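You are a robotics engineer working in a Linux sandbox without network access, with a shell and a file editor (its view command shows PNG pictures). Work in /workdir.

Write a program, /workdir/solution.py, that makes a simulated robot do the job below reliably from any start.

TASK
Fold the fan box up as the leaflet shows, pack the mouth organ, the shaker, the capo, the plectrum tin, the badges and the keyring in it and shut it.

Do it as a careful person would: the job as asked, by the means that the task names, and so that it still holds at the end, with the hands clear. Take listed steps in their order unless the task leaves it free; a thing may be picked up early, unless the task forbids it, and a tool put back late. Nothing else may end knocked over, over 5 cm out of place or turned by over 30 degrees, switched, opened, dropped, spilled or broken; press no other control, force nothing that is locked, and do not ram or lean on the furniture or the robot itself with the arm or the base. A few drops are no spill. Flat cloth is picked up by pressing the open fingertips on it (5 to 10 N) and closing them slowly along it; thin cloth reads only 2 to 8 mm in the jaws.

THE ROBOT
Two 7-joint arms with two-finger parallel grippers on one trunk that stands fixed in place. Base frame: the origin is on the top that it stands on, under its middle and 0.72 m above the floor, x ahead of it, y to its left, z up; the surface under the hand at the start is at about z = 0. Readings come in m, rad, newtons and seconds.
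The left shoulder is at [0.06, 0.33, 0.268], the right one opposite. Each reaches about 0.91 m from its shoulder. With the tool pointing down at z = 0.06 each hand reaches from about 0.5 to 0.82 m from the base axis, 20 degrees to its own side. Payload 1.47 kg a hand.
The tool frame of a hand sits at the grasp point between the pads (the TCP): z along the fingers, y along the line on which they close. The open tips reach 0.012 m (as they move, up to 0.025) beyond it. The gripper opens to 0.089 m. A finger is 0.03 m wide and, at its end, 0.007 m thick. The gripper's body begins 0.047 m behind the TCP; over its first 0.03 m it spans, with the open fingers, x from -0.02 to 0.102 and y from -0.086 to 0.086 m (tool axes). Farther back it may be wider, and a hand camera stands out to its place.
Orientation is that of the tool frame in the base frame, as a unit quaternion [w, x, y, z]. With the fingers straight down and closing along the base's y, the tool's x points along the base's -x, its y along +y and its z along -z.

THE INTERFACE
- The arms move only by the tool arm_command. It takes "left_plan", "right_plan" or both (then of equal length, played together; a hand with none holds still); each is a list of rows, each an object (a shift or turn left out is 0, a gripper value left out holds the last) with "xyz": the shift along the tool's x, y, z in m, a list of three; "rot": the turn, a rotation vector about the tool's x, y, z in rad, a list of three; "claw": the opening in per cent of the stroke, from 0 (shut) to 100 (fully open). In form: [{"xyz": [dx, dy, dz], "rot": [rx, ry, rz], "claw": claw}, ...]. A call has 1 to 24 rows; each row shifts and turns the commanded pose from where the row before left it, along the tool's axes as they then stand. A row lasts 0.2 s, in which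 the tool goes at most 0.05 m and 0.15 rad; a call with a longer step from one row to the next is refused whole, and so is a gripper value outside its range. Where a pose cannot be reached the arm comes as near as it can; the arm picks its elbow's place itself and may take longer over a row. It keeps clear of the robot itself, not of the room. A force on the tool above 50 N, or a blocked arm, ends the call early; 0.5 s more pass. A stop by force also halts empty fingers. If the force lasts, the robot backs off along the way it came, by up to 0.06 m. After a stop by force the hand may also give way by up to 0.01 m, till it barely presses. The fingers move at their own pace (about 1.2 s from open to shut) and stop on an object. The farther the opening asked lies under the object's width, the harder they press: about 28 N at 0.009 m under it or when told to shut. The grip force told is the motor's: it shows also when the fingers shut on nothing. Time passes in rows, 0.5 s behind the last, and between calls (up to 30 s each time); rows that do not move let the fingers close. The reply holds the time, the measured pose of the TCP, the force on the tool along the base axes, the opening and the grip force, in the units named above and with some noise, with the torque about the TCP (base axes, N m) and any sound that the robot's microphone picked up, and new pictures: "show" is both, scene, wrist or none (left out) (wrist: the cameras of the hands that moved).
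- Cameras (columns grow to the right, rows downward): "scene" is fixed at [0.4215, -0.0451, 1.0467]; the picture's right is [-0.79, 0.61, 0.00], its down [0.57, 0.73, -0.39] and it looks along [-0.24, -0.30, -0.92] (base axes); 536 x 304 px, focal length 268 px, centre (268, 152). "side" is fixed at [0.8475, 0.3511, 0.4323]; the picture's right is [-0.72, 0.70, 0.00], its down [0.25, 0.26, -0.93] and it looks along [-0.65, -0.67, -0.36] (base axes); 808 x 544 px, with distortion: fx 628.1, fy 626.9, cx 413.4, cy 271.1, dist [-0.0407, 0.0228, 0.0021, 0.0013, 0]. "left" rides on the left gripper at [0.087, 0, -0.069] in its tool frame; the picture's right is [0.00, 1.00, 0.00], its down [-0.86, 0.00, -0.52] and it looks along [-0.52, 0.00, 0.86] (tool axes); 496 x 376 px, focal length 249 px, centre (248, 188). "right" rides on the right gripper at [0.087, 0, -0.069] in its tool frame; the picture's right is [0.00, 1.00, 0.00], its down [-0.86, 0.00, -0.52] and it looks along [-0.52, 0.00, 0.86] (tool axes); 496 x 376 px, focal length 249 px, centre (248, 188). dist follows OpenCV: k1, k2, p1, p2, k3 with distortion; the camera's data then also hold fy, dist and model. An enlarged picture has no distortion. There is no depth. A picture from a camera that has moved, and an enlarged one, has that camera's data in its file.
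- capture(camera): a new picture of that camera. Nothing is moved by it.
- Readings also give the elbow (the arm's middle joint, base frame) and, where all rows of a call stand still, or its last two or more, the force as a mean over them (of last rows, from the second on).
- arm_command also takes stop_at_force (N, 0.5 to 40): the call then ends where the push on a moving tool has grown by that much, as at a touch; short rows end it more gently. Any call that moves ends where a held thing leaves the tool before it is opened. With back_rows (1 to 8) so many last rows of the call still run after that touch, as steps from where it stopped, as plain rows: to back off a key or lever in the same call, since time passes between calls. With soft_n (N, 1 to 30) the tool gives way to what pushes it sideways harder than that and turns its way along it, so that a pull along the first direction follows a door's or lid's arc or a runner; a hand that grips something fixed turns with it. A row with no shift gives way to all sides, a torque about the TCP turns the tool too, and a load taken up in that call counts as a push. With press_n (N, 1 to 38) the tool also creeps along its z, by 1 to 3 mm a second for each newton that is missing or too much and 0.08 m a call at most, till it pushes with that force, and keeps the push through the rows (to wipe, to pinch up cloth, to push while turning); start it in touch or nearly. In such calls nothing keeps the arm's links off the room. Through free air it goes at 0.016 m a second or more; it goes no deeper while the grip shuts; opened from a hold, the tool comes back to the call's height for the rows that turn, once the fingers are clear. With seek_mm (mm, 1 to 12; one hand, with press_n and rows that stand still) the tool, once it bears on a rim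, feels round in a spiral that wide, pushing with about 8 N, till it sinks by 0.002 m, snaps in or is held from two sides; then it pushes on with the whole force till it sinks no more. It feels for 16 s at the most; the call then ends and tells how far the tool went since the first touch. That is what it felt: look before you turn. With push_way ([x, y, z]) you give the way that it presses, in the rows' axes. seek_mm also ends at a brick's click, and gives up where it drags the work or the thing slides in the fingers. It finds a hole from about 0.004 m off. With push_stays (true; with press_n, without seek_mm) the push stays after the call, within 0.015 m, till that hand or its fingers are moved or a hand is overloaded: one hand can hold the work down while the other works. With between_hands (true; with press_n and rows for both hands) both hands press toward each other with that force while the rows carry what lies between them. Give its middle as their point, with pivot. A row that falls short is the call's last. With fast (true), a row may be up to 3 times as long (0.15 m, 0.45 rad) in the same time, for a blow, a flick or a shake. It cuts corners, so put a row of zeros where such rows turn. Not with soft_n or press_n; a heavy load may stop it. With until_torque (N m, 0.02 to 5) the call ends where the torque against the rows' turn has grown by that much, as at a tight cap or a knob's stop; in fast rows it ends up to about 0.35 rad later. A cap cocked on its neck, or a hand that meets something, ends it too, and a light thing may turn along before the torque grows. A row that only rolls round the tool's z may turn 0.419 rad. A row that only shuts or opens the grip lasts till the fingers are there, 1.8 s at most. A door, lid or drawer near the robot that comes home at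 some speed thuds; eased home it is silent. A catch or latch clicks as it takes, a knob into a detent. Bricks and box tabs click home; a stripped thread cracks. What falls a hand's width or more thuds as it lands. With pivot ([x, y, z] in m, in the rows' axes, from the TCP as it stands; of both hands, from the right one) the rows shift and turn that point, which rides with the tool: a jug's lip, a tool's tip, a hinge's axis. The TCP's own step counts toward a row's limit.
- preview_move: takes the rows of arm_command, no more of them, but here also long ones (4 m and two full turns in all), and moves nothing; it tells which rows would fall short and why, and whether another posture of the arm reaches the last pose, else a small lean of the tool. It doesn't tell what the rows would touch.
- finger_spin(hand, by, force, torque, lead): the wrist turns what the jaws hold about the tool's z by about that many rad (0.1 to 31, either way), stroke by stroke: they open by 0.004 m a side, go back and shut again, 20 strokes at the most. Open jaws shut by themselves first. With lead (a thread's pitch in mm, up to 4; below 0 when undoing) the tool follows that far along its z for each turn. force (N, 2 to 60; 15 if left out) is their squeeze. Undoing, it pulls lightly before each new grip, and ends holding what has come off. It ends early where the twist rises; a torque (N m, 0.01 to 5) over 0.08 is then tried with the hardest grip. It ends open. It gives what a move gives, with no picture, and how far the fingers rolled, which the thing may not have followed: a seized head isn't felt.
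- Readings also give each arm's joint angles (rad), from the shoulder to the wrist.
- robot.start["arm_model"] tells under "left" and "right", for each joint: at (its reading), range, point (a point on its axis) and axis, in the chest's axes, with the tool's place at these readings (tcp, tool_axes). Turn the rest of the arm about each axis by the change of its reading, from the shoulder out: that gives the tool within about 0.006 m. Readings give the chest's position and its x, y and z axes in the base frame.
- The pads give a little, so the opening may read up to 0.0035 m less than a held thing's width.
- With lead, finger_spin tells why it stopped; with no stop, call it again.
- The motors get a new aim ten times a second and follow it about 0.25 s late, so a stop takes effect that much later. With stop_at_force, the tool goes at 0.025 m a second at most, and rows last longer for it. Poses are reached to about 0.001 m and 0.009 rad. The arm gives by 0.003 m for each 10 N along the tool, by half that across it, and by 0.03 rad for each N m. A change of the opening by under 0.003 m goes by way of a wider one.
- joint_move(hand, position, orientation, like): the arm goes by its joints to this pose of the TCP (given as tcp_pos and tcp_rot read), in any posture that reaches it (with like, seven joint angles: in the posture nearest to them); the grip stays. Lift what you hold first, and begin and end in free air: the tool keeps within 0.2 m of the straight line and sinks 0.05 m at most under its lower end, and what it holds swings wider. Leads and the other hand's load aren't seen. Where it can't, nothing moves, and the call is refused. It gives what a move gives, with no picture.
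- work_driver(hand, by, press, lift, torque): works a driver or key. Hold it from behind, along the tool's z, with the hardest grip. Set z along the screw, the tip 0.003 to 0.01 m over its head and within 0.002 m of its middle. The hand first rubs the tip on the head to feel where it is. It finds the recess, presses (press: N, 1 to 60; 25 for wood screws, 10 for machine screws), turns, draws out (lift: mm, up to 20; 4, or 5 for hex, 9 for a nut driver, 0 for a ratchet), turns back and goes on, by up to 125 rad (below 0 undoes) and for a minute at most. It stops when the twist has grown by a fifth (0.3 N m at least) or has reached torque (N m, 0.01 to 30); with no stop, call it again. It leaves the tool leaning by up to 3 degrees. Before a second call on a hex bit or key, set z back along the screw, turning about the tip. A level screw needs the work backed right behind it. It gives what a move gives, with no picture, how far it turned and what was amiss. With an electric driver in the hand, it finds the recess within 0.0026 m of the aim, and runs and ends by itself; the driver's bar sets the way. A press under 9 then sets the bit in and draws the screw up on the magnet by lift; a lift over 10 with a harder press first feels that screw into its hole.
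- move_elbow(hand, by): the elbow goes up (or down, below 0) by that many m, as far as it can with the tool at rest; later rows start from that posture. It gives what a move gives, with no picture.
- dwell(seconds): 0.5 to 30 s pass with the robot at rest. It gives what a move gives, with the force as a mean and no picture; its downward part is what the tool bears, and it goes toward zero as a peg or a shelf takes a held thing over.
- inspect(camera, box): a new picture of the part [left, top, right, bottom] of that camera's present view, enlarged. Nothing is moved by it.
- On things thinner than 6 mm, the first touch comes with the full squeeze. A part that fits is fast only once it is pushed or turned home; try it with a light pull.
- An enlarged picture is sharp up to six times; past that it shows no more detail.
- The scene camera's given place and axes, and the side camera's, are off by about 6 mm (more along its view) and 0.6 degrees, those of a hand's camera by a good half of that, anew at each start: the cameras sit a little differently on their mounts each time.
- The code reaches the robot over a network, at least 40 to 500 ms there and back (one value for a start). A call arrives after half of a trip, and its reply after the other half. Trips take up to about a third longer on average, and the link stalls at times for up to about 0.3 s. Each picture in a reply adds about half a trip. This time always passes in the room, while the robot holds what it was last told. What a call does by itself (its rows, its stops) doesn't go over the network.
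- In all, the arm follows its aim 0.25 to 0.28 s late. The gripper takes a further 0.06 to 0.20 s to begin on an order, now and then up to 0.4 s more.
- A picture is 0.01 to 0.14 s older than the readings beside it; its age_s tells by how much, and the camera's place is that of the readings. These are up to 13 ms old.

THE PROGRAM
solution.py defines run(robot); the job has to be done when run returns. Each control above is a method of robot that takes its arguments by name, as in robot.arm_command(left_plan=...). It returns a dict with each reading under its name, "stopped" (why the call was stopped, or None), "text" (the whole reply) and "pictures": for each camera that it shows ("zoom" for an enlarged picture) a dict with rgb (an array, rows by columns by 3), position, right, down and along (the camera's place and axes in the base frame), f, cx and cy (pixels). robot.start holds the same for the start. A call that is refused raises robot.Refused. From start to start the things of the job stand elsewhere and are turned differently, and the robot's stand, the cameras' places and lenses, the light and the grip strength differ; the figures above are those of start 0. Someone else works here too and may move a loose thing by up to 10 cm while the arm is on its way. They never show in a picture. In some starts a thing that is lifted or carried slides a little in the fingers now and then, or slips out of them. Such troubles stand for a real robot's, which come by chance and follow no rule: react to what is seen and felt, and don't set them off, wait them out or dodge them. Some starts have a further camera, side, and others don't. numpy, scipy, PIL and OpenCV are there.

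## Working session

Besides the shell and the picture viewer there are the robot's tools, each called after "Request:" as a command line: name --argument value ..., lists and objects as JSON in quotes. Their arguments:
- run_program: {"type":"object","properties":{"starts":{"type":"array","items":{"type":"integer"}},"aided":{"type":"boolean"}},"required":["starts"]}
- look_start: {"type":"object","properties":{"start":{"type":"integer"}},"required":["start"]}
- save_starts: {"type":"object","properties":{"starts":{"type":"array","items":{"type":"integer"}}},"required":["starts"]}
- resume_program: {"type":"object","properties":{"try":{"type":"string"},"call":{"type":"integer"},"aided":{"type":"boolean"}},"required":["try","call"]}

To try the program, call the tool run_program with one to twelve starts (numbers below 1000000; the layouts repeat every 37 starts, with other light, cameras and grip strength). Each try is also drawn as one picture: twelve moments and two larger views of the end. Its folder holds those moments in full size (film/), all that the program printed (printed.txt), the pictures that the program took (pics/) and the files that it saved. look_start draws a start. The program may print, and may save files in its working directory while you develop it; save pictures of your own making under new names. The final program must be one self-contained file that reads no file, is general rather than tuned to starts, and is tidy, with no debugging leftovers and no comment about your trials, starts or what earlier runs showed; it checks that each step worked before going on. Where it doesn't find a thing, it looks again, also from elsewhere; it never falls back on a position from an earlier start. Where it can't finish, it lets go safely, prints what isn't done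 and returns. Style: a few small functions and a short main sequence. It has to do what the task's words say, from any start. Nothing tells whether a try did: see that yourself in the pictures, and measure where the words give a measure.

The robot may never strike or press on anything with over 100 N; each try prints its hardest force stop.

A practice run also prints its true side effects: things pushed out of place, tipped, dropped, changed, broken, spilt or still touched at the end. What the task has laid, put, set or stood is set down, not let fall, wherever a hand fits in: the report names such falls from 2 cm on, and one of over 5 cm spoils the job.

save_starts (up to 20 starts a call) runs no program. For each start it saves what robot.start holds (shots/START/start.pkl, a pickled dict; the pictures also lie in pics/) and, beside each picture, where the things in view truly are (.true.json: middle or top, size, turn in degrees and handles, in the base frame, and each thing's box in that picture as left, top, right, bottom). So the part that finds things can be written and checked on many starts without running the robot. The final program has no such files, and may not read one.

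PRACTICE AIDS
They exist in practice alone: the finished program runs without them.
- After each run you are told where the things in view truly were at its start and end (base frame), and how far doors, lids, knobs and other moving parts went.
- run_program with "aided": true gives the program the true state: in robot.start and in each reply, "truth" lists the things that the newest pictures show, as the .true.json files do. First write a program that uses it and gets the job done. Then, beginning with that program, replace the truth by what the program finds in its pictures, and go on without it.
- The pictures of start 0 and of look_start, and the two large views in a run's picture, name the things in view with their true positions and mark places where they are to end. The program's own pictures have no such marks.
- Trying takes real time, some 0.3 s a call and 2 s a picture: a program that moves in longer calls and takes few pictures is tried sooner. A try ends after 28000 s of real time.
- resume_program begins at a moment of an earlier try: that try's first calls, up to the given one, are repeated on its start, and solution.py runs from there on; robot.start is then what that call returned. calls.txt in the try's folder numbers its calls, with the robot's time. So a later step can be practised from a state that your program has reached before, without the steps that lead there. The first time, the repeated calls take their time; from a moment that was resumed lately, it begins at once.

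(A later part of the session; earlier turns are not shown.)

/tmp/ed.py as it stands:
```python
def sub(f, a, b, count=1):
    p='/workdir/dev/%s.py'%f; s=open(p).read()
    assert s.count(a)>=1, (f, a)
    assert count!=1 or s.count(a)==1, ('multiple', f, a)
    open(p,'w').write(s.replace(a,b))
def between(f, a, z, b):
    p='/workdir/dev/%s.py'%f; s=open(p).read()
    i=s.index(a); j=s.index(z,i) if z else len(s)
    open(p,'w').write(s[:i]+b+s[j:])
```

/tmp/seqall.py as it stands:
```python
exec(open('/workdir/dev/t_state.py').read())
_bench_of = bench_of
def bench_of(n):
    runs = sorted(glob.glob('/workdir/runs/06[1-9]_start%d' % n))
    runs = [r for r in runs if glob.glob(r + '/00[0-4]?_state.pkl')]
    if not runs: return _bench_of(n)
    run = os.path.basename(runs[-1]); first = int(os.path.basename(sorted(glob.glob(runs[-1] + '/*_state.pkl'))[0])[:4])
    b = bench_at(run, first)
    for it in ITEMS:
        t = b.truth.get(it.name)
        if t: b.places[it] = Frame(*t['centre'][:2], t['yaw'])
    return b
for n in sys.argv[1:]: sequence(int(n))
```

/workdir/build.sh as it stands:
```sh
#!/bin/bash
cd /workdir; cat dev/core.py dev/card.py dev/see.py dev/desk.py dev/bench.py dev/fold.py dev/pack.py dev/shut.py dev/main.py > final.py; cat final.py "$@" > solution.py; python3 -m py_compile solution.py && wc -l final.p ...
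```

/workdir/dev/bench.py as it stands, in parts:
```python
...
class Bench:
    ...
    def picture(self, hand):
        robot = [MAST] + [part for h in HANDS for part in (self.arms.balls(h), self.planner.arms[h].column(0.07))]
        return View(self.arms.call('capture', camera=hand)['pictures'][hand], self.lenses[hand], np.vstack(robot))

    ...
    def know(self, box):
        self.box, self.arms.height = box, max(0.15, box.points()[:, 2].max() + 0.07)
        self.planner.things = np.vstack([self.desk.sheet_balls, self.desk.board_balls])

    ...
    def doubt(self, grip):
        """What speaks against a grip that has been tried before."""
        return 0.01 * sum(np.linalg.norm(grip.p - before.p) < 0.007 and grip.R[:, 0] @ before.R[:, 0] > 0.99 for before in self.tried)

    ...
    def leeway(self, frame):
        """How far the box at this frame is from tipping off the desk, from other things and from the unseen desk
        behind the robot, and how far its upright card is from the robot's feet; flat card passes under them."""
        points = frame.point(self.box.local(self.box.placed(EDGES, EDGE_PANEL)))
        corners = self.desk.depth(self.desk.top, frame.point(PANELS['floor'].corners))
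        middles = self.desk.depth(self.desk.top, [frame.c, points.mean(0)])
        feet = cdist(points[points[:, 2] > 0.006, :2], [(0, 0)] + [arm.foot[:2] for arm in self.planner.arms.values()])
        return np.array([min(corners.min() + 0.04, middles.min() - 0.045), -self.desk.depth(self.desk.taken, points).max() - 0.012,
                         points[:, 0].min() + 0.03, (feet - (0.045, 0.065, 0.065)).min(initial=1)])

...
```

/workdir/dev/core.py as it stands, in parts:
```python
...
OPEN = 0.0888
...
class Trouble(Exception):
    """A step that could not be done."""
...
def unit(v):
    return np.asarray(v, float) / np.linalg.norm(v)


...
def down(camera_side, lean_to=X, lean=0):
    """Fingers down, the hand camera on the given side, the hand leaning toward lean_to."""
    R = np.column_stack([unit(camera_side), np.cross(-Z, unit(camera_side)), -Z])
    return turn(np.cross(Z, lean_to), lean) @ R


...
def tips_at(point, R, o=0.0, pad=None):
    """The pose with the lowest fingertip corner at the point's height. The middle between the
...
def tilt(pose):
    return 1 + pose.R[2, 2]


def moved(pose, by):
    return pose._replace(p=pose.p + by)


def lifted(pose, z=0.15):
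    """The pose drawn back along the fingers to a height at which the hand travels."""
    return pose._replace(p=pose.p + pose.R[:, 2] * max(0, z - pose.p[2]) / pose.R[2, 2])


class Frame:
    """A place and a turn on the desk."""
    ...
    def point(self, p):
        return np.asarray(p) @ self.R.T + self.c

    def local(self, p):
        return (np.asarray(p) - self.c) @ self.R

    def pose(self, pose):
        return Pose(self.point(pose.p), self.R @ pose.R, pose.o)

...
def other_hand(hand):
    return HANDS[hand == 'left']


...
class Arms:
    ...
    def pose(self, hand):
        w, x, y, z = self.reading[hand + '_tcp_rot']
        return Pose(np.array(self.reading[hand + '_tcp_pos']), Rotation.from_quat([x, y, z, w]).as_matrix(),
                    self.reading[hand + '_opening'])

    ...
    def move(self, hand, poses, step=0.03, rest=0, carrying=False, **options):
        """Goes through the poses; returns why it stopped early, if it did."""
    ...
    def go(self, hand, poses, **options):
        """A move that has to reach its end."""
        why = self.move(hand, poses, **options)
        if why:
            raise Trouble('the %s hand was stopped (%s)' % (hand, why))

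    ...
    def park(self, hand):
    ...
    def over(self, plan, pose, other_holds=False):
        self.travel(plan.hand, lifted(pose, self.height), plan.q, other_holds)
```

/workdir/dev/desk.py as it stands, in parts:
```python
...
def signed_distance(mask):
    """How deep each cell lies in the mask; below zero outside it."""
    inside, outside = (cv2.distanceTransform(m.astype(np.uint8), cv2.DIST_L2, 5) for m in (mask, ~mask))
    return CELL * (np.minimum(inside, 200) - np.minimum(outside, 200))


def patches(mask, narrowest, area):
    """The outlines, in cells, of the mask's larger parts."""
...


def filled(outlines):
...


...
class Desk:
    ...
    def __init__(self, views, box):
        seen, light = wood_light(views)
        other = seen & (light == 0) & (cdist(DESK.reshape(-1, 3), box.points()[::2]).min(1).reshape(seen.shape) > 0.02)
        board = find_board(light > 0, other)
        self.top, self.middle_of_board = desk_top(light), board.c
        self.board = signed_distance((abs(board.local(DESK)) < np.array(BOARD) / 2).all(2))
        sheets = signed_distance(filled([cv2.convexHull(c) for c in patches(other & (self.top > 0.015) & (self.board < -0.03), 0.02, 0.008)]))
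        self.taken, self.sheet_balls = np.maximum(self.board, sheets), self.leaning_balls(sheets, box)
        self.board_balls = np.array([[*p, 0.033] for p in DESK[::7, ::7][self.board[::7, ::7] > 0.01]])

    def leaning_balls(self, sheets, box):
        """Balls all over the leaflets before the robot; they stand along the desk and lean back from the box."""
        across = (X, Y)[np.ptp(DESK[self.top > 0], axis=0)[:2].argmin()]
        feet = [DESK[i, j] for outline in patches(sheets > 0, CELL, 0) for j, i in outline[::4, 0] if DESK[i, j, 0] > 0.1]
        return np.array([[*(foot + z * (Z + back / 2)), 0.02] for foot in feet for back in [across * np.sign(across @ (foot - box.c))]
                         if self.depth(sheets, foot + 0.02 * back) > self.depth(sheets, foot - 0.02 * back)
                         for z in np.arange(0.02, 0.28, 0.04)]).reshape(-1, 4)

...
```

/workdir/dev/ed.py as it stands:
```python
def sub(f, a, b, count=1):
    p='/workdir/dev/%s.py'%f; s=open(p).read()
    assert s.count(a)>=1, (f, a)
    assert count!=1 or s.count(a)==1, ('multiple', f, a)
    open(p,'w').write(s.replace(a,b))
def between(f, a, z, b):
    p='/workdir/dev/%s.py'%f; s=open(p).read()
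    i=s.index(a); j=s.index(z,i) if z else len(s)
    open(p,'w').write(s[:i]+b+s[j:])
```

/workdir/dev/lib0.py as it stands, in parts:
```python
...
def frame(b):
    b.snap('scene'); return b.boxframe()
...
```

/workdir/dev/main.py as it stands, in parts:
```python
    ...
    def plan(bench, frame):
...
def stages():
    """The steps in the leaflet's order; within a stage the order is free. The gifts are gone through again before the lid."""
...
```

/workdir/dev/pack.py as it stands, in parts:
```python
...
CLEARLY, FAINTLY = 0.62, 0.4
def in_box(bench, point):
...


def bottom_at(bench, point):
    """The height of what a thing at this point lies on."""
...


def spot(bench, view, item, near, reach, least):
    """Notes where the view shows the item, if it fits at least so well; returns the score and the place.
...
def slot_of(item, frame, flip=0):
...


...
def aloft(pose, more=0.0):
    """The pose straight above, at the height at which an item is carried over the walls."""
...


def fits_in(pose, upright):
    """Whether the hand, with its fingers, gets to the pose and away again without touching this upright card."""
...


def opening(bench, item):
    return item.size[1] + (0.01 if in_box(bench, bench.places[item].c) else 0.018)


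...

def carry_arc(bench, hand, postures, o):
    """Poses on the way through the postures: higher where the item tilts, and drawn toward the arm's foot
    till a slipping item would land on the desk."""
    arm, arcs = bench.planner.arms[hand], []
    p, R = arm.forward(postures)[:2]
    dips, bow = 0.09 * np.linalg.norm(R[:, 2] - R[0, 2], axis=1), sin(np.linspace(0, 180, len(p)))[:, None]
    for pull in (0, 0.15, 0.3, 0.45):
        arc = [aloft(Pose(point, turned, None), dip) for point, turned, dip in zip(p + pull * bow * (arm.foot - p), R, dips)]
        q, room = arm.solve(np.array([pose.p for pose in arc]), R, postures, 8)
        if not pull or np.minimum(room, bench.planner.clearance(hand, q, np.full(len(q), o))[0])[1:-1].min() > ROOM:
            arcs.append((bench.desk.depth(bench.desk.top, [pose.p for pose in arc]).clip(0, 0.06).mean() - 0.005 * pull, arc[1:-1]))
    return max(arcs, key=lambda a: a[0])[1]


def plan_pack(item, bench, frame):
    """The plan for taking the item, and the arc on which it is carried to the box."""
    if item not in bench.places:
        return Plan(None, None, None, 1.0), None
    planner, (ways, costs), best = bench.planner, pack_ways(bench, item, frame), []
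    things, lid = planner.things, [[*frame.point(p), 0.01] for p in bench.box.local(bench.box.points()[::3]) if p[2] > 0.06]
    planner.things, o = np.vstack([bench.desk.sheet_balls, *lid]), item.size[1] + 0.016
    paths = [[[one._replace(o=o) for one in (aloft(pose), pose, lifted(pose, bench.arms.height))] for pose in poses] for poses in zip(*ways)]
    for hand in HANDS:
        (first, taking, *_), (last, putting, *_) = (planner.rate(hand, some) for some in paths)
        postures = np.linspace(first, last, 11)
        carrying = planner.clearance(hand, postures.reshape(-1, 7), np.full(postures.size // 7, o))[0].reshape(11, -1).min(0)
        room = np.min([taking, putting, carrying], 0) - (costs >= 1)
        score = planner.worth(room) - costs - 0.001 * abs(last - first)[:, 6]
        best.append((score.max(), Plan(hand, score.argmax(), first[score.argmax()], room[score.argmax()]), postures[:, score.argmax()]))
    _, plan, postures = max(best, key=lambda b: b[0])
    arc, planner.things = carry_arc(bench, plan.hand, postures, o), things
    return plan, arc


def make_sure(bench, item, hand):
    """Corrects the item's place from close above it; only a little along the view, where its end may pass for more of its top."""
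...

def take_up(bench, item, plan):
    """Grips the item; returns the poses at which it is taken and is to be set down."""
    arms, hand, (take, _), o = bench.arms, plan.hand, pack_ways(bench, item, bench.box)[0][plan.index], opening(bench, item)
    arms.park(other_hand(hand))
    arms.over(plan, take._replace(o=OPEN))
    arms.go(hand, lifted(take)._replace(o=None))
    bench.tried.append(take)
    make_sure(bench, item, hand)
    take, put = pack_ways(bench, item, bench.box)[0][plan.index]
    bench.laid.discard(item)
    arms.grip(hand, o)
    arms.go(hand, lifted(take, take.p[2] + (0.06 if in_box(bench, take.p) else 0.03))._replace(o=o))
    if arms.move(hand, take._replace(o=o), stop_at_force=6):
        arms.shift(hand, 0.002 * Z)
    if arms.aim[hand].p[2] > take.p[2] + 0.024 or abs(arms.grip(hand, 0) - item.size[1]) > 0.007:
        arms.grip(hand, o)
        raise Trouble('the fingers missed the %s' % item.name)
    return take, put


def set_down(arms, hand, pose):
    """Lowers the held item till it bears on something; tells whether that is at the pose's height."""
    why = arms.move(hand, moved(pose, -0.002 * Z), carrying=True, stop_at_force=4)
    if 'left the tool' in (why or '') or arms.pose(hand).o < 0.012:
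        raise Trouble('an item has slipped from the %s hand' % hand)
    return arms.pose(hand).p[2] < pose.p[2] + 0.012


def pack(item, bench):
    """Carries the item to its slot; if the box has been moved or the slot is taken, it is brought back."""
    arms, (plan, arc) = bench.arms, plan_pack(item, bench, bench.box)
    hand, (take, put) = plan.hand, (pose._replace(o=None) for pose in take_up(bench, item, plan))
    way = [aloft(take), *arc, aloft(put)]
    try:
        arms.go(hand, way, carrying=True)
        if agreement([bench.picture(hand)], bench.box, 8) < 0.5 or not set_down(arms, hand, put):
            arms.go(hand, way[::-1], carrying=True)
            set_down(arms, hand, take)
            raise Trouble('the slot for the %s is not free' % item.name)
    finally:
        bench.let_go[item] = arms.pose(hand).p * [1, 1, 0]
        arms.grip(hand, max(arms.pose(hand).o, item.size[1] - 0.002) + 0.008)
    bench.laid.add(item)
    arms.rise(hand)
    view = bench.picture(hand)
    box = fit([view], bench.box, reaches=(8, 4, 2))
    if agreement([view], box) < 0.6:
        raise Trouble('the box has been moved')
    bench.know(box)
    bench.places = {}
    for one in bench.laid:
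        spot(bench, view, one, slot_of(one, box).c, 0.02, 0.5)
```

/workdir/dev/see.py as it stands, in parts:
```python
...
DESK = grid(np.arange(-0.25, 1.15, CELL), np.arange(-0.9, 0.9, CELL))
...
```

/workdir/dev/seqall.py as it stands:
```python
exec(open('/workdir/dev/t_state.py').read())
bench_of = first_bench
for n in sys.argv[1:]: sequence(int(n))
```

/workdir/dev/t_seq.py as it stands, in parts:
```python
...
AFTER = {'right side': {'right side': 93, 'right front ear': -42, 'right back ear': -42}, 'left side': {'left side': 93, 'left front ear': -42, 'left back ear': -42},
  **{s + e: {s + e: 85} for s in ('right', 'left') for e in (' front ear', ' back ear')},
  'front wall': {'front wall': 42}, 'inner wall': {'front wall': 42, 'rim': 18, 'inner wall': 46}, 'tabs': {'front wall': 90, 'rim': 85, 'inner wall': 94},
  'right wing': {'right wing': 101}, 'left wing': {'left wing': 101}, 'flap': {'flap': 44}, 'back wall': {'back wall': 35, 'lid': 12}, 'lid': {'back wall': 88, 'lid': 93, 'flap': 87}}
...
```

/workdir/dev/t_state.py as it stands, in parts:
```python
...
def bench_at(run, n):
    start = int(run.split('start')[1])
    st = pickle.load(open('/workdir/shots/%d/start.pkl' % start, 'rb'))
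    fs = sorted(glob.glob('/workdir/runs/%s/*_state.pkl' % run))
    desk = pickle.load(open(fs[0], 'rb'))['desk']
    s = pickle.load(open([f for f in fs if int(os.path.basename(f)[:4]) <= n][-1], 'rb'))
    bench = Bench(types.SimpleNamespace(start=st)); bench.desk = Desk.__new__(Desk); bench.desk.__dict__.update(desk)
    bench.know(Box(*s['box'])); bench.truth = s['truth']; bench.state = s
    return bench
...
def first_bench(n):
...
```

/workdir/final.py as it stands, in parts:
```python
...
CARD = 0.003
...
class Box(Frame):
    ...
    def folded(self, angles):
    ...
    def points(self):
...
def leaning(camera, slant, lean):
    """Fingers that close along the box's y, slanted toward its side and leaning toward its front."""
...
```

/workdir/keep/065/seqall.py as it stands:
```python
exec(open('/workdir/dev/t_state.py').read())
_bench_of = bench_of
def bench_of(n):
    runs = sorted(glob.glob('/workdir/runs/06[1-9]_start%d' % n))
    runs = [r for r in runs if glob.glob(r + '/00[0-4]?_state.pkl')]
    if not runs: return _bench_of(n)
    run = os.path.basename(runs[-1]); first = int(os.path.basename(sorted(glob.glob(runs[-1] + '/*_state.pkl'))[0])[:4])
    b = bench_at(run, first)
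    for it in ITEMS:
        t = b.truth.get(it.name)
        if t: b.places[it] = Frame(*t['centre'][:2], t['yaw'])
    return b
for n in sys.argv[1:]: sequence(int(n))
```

View /tmp/d.png

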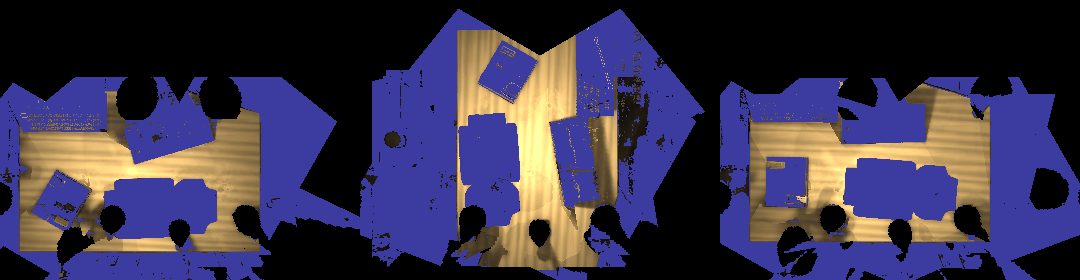

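```bash
cd /workdir && python3 - <<'E'
exec(open('/tmp/ed.py').read())
sub('desk', """        sheets = signed_distance(filled([cv2.convexHull(c) for c in patches(other & (self.top > 0.015) & (self.board < -0.03), 0.02, 0.008)]))
""", """        paper = (cv2.medianBlur(other.astype(np.uint8), 7) > 0) & (self.top > 0.015) & (self.board < -0.03)
        sheets = signed_distance(filled([cv2.convexHull(outline) for outline in patches(paper, 0.02, 0.008)]))
""")
between('pack', "def opening(", "def carry_arc(", '''def opened(bench, take):
    return take._replace(o=min(take.o + (0.01 if in_box(bench, take.p) else 0.018), OPEN))


def item_grips(item, far):
    """For each way of holding the item: the grip, upright and leaning to both sides, and the item with the slot it goes to.
    An item that lies far off may be taken by its ends; it is then set down beside its slot, to be taken anew."""
    length, width, _ = item.size
    spans = [(shift * (length - 0.02), 0, width, item) for shift in ((0, -0.35, 0.35) if length > width else (0,))]
    spans += [(0, 90, length, item._replace(slot=(0.05, 0, 90)))] * bool(far and width < length < 0.076)
    return [([Frame(0, 0, across).pose(tips_at(np.array([shift, 0, 0.004]), leaning(camera, slant, lean), span)) for lean in (0, -10, 10)], shift, goal)
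            for shift, across, span, goal in spans for camera in (1, -1) for slant in (0, -12, 12, -22, 22, -32, 32) + (-42, 42) * bool(far)]


def pack_ways(bench, item, frame):
    """Pairs of poses at which the item is taken and set down, and what speaks against each."""
    place, ways, costs = bench.places[item], [], []
    upright, bottom = frame.point(bench.box.local([p for p in bench.box.points() if p[2] > 0.01])), bottom_at(bench, place.c)
    if in_box(bench, place.c):
        place = Frame(*frame.point(bench.box.local(place.c))[:2], place.yaw + frame.yaw - bench.box.yaw)
    for grips, shift, goal in item_grips(item, min(np.linalg.norm(place.c - arm.foot) for arm in bench.planner.arms.values()) > 0.74):
        puts = [slot_of(goal, frame, flip).pose(moved(grips[0], CARD * Z)) for flip in (0, 180) if grips[0].R[2, 0] > -0.45]
        blocked = [not fits_in(put, upright) for put in puts]
        for turned, grip in product((0, 45, 90, 135) if item.size[0] == item.size[1] else (0,), grips):
            take = Frame(*place.c[:2], place.yaw + turned).pose(moved(grip, bottom * Z))
            cost = 0.08 * tilt(grips[0]) + 0.5 * abs(shift) + 0.1 * abs(grip.R[2, 1]) + 0.04 * (goal != item) + bench.doubt(take)
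            ways += [(take, put) for put in puts]
            costs += list(np.add(blocked, cost + 0.1 * (not fits_in(opened(bench, take), upright))))
    return ways, np.array(costs)


''')
sub('pack', "paths = [[[one._replace(o=o) for one in (aloft(pose), pose, lifted(pose, bench.arms.height))] for pose in poses] for poses in zip(*ways)]",
 "paths = [[[one._replace(o=one.o + 0.016) for one in (aloft(pose), pose, lifted(pose, bench.arms.height))] for pose in poses] for poses in zip(*ways)]")
between('pack', "def take_up(", "def set_down(", '''def take_up(bench, item, plan):
    """Grips the item; returns the poses at which it is taken and is to be set down."""
    arms, hand, (take, _) = bench.arms, plan.hand, pack_ways(bench, item, bench.box)[0][plan.index]
    arms.park(other_hand(hand))
    arms.over(plan, take._replace(o=OPEN))
    arms.go(hand, lifted(take)._replace(o=None))
    bench.tried.append(take)
    ...
''' if False else open('/workdir/dev/pack.py').read().split("def take_up(")[1].split("def set_down(")[0].join(["def take_up(", ""]))
E
sed -n '/^def make_sure/,$p' dev/pack.py | head -5; cat /tmp/seq23.txt; cat /tmp/s23.txt
```

```text
def make_sure(bench, item, hand):
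    """Corrects the item's place from close above it; only a little along the view, where its end may pass for more of its top."""
    before, along = bench.places[item], unit(bench.arms.aim[hand].R[:, 0] * [1, 1, 0])
    score, place = spot(bench, bench.picture(hand), item, before.c, 0.05, 1)
    if score < FAINTLY or np.linalg.norm(place.c - before.c) > 0.024:
start 23 (0.377, 0.251, 94) | 
   (-0.006) SLIDE (0.340, 0.160, 94) 3s | left side 0.008 | 
   (0.005) SLIDE (0.340, 0.120, 94) 11s | right side 0.009 | right front ear 0.012 | left front ear 0.009 | left back ear 0.012 | 
   (-0.040) SLIDE (0.320, 0.200, -16) 6s | right back ear 0.009 | 
   (0.004) SLIDE (0.320, 0.120, -46) 6s | front wall 0.014 | 
   (0.006) SLIDE (0.360, 0.120, -46) 0s | inner wall 0.032 | right side 0.065 | left side 0.063 | 
   (-0.030) SLIDE 0 17s | FAIL tabs | 
   (0.001) SLIDE (0.240, 0.040, -56) 8s | right back ear 0.023 | left back ear 0.016
```

```bash
cd /workdir && pkill -f seqall; python3 - <<'E'
exec(open('/tmp/ed.py').read())
between('pack', "def make_sure(", "def set_down(", '''def make_sure(bench, item, hand, take):
    """Corrects the grip by a look from close above; only a little along the view, where the item's end may pass for more of its top."""
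    before, along = bench.places[item], unit(take.R[:, 0] * [1, 1, 0])
    score, place = spot(bench, bench.picture(hand), item, before.c, 0.05, 1)
    if score < FAINTLY or np.linalg.norm(place.c - before.c) > 0.024:
        raise Trouble('the %s has been moved' % item.name)
    off = (place.c - before.c) @ along
    middle = place.c - along * (off - np.clip(off, -0.003, 0.003))
    return Frame(*middle[:2], (place.yaw - before.yaw + 90) % 180 - 90).pose(moved(take, -before.c))


def take_up(bench, item, plan):
    """Grips the item; returns the poses at which it is taken and is to be set down."""
    arms, hand, (take, put) = bench.arms, plan.hand, pack_ways(bench, item, bench.box)[0][plan.index]
    arms.park(other_hand(hand))
    bench.tried.append(take)
    arms.over(plan, take._replace(o=OPEN))
    arms.go(hand, lifted(take)._replace(o=None))
    take = make_sure(bench, item, hand, take)
    astride = opened(bench, take)
    bench.laid.discard(item)
    arms.grip(hand, astride.o)
    arms.go(hand, lifted(astride, take.p[2] + (0.06 if in_box(bench, take.p) else 0.03)))
    if arms.move(hand, astride, stop_at_force=6):
        arms.shift(hand, 0.002 * Z)
    if arms.aim[hand].p[2] > take.p[2] + 0.024 or abs(arms.grip(hand, 0) - take.o) > 0.007:
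        arms.grip(hand, astride.o)
        raise Trouble('the fingers missed the %s' % item.name)
    return take, put


''')
sub('pack', "max(arms.pose(hand).o, item.size[1] - 0.002) + 0.008", "max(arms.pose(hand).o, item.size[1] - 0.002) + 0.008")
E
./build.sh dev/trace.py
cat > /tmp/t3.py <<'E'
exec(open('/workdir/dev/t_state.py').read())
b=first_bench(23); todo=stages(); rng=np.random.default_rng(0); want=[int(a) for a in sys.argv[1:]]
for k,stage in enumerate(todo):
    for step in stage:
        if k in want:
            res=[]; t0=time.time(); n=0
            while time.time()-t0<22:
                f=Frame(rng.uniform(.18,.6),rng.uniform(-.1,.36),rng.uniform(-180,180))
                if b.leeway(f).min()<0: continue
                plan=step.plan
                if k in (8,9): plan=[c.cell_contents for c in plan.__closure__ if isinstance(c.cell_contents,Step) and c.cell_contents.name==step.name][0].plan
                n+=1; r=plan(b,f)[0].room
                if r>0.004: res.append((f.yaw,f.c[0],f.c[1],r))
            res.sort(); print(step.name,len(res),'of',n,' '.join('[%.0f %.2f %.2f %d]'%(y,a,c,r*1000) for y,a,c,r in res[::max(1,len(res)//14)]),flush=True)
        if not (step.name.endswith(('side', 'back ear')) and b.box[step.name] > 0): b.know(b.box.folded(AFTER.get(step.name,{})))
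E
export OMP_NUM_THREADS=1 OPENBLAS_NUM_THREADS=1; python3 /tmp/t3.py 6 10 18 > /tmp/a.txt & python3 /tmp/t3.py 8 9 > /tmp/b.txt; wait; cat /tmp/a.txt /tmp/b.txt
```

```text
1734 final.py
tabs 1 of 377 [145 0.29 0.24 13]
back wall 61 of 539 [-99 0.24 0.11 11] [-83 0.22 0.08 5] [-69 0.21 0.14 12] [-61 0.25 0.13 5] [-47 0.28 0.08 9] [-40 0.31 0.08 11] [-38 0.35 0.07 4] [-30 0.24 0.13 14] [-24 0.18 0.19 10] [-20 0.25 0.14 5] [-16 0.23 0.05 5] [-14 0.32 0.11 4] [-9 0.35 0.08 7] [-5 0.22 0.19 6] [6 0.23 0.20 6] [12 0.29 0.05 13]
lid 3 of 466 [-36 0.30 0.06 5] [140 0.43 0.18 4] [146 0.40 0.23 4]
right wing 14 of 196 [-171 0.29 0.33 12] [-164 0.35 0.32 7] [-159 0.28 0.30 11] [67 0.36 0.07 6] [75 0.50 0.12 5] [84 0.47 0.17 6] [85 0.43 0.06 16] [93 0.42 0.07 7] [93 0.42 0.06 11] [96 0.48 0.21 7] [118 0.51 0.22 5] [146 0.37 0.25 4] [156 0.38 0.31 9] [166 0.31 0.29 8]
left wing 19 of 196 [82 0.49 0.14 9] [84 0.52 0.10 10] [88 0.47 0.08 13] [89 0.48 0.14 14] [97 0.44 0.16 13] [99 0.42 0.18 11] [99 0.49 0.22 11] [102 0.49 0.21 13] [103 0.40 0.16 8] [106 0.49 0.26 8] [108 0.47 0.17 10] [111 0.42 0.17 9] [113 0.38 0.24 6] [117 0.41 0.31 6] [133 0.36 0.27 16] [133 0.47 0.25 9] [138 0.31 0.27 15] [151 0.35 0.30 9] [169 0.23 0.32 8]
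flap 21 of 238 [79 0.51 0.11 6] [87 0.48 0.19 7] [87 0.52 0.09 11] [88 0.52 0.10 11] [93 0.48 0.13 14] [117 0.48 0.31 7] [118 0.47 0.18 22] [120 0.49 0.18 22] [137 0.51 0.32 4] [139 0.36 0.25 10] [140 0.47 0.27 15] [145 0.45 0.30 12] [146 0.51 0.28 9] [148 0.31 0.32 19] [152 0.24 0.30 7] [152 0.49 0.31 7] [153 0.24 0.32 18] [158 0.33 0.28 17] [158 0.28 0.32 22] [164 0.30 0.29 13] [175 0.29 0.31 15]
```

```bash
cd /workdir && python3 - <<'E'
exec(open('/tmp/ed.py').read())
sub('desk', """        self.taken, self.sheet_balls = np.maximum(self.board, sheets), self.leaning_balls(sheets, box)
""", """        self.across = (X, Y)[np.ptp(DESK[self.top > 0], axis=0)[:2].argmin()]
        self.taken, self.sheet_balls = np.maximum(self.board, sheets), self.leaning_balls(sheets, box)
""")
sub('desk', """        across = (X, Y)[np.ptp(DESK[self.top > 0], axis=0)[:2].argmin()]
        feet""", "        feet")
sub('desk', "[across * np.sign(across @ (foot - box.c))]", "[self.across * np.sign(self.across @ (foot - box.c))]")
sub('bench', "points[:, 0].min() + 0.03,", "points[:, 0].min() + (0.03 if self.desk.across[0] else 0.18),")
E
./build.sh dev/trace.py; sed -i 's/time.time()-t0<22/time.time()-t0<(40 if k in (6,18) else 10)/; s/rng.uniform(.18,.6)/rng.uniform(.15,.52)/' /tmp/t3.py
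export OMP_NUM_THREADS=1 OPENBLAS_NUM_THREADS=1; python3 /tmp/t3.py 2 3 6 > /tmp/a.txt & python3 /tmp/t3.py 7 18 > /tmp/b.txt; wait; cat /tmp/a.txt /tmp/b.txt
```

```text
1734 final.pyTraceback (most recent call last):
  File "/tmp/t3.py", line 9, in <module>
    if b.leeway(f).min()<0: continue
       ~~~~~~~~^^^
  File "<string>", line 1015, in leeway
AttributeError: 'Desk' object has no attribute 'across'
Traceback (most recent call last):
  File "/tmp/t3.py", line 9, in <module>
    if b.leeway(f).min()<0: continue
       ~~~~~~~~^^^
  File "<string>", line 1015, in leeway
AttributeError: 'Desk' object has no attribute 'across'
```

```bash
cd /workdir && sed -i 's/bench.desk.__dict__.update(desk)$/bench.desk.__dict__.update(desk); bench.desk.across = (X, Y)[np.ptp(DESK[:len(desk["top"])][desk["top"] > 0], axis=0)[:2].argmin()]/' dev/t_state.py
export OMP_NUM_THREADS=1 OPENBLAS_NUM_THREADS=1; python3 /tmp/t3.py 2 3 6 > /tmp/a.txt & python3 /tmp/t3.py 7 18 > /tmp/b.txt; wait; cat /tmp/a.txt /tmp/b.txt
```

```text
right back ear 29 of 188 [-83 0.26 0.20 5] [-80 0.23 0.12 10] [-75 0.18 0.11 13] [-68 0.18 0.11 15] [-61 0.21 0.05 10] [-51 0.21 0.13 12] [-49 0.27 0.21 15] [-46 0.33 0.21 8] [-40 0.38 0.15 6] [-35 0.20 0.21 14] [-22 0.34 0.22 7] [-16 0.28 0.28 6] [-9 0.24 0.23 11] [10 0.28 0.17 12] [23 0.29 0.16 12]
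left back ear 30 of 186 [-99 0.20 0.21 4] [-88 0.26 0.21 12] [-83 0.19 0.10 18] [-75 0.27 0.18 12] [-69 0.19 0.11 8] [-67 0.27 0.15 23] [-65 0.20 0.16 10] [-57 0.30 0.17 12] [-52 0.32 0.21 8] [-49 0.31 0.18 10] [56 0.29 0.14 4] [83 0.27 0.20 6] [103 0.34 0.16 6] [111 0.30 0.18 8] [115 0.31 0.13 11]
front wall 38 of 218 [-69 0.28 0.19 5] [-47 0.26 0.13 9] [-37 0.33 0.14 9] [-29 0.28 0.20 5] [-5 0.32 0.19 7] [4 0.15 0.15 10] [31 0.23 0.16 4] [78 0.24 0.12 5] [83 0.23 0.12 9] [87 0.38 0.12 6] [94 0.21 0.09 5] [99 0.25 0.15 10] [100 0.30 0.11 12] [111 0.32 0.22 4] [113 0.28 0.18 8] [117 0.27 0.21 6] [121 0.24 0.20 10] [126 0.31 0.17 9] [130 0.28 0.21 7]
tabs 36 of 775 [87 0.20 0.13 8] [92 0.24 0.22 6] [97 0.26 0.19 5] [100 0.24 0.18 8] [106 0.22 0.06 8] [110 0.29 0.13 4] [114 0.18 0.18 8] [117 0.20 0.20 4] [118 0.17 0.17 10] [120 0.17 0.08 18] [124 0.25 0.22 10] [125 0.27 0.24 6] [130 0.32 0.27 5] [132 0.33 0.22 4] [133 0.29 0.25 10] [140 0.27 0.22 9] [141 0.26 0.25 8] [158 0.26 0.27 9]
right back ear 36 of 199 [-83 0.22 0.17 5] [-80 0.23 0.12 11] [-72 0.15 0.19 5] [-67 0.16 0.08 7] [-60 0.16 0.07 7] [-46 0.15 0.14 12] [-38 0.19 0.11 16] [-35 0.20 0.21 4] [-26 0.18 0.12 16] [-24 0.15 0.09 11] [-16 0.36 0.06 10] [-1 0.21 0.08 16] [3 0.25 0.09 15] [9 0.32 0.07 13] [22 0.39 0.06 5] [32 0.31 0.09 11] [37 0.33 0.10 7] [45 0.36 0.08 6]
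left back ear 33 of 195 [-75 0.27 0.18 4] [-65 0.20 0.05 24] [-63 0.22 0.15 11] [-55 0.17 0.11 16] [-42 0.27 0.06 16] [-35 0.28 0.10 11] [-33 0.23 0.12 8] [-27 0.29 0.09 11] [-12 0.34 0.10 5] [51 0.28 0.11 7] [67 0.31 0.07 14] [77 0.32 0.07 15] [90 0.29 0.15 12] [93 0.36 0.06 18] [99 0.27 0.20 6] [114 0.27 0.17 9] [120 0.27 0.20 8]
lid 0 of 786 
```

```bash
cd /workdir && ls && wc -l dev/*.py && cat build.sh && cat sq.sh
```

```text
__pycache__
build.sh
dev
final.py
keep
last.sh
mk.sh
montage.py
pics
pk.sh
runs
shots
show.sh
solution.py
sq.sh
start0
tab.py
tab2.py
    53 dev/aid.py
   241 dev/bench.py
   118 dev/card.py
   449 dev/core.py
   142 dev/desk.py
    22 dev/e1.py
    32 dev/e10.py
    49 dev/e11.py
    21 dev/e12.py
     6 dev/e13.py
    14 dev/e14.py
    21 dev/e15.py
     7 dev/e16.py
    10 dev/e17.py
    20 dev/e18.py
    16 dev/e19.py
    26 dev/e2.py
    21 dev/e20.py
    19 dev/e21.py
    27 dev/e22.py
    12 dev/e23.py
    30 dev/e24.py
    14 dev/e25.py
     3 dev/e26.py
    29 dev/e3.py
    36 dev/e30.py
    27 dev/e4.py
    25 dev/e5.py
    20 dev/e6.py
    23 dev/e7.py
    12 dev/e8.py
    12 dev/e9.py
     9 dev/ed.py
   280 dev/fold.py
   215 dev/lib0.py
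   101 dev/main.py
    40 dev/mkresume.py
   196 dev/pack.py
    18 dev/peek.py
   149 dev/see.py
     3 dev/seqall.py
    58 dev/shut.py
    11 dev/survey_only.py
    14 dev/t_feas.py
    13 dev/t_guard.py
    26 dev/t_item.py
    25 dev/t_look.py
    30 dev/t_map.py
    13 dev/t_map2.py
    10 dev/t_out.py
    13 dev/t_out2.py
     7 dev/t_p2.py
    23 dev/t_reach.py
    18 dev/t_rect.py
    35 dev/t_see.py
    40 dev/t_seq.py
    20 dev/t_set.py
    50 dev/t_state.py
    77 dev/trace.py
  3051 total
#!/bin/bash
cd /workdir; cat dev/core.py dev/card.py dev/see.py dev/desk.py dev/bench.py dev/fold.py dev/pack.py dev/shut.py dev/main.py > final.py; cat final.py "$@" > solution.py; python3 -m py_compile solution.py && wc -l final.py
#!/bin/bash
export OMP_NUM_THREADS=1 OPENBLAS_NUM_THREADS=1
python3 dev/seqall.py $1 > /tmp/s1.txt 2>&1 & python3 dev/seqall.py $2 > /tmp/s2.txt 2>&1; wait
cat /tmp/s1.txt /tmp/s2.txt | sed -E 's/right /r/g; s/left /l/g; s/front ear/fe/g; s/back ear/be/g; s/SLIDE \((0\.[0-9]{2})0, (-?0\.[0-9]{2})0,/SL (\1 \2/g; s/0\.0([0-9][0-9]) \|/\1/g; s/mouth |plectrum | wall//g' | tr -d '\n' | sed -E 's/start/\nstart/g; s/  +/ /g'
```

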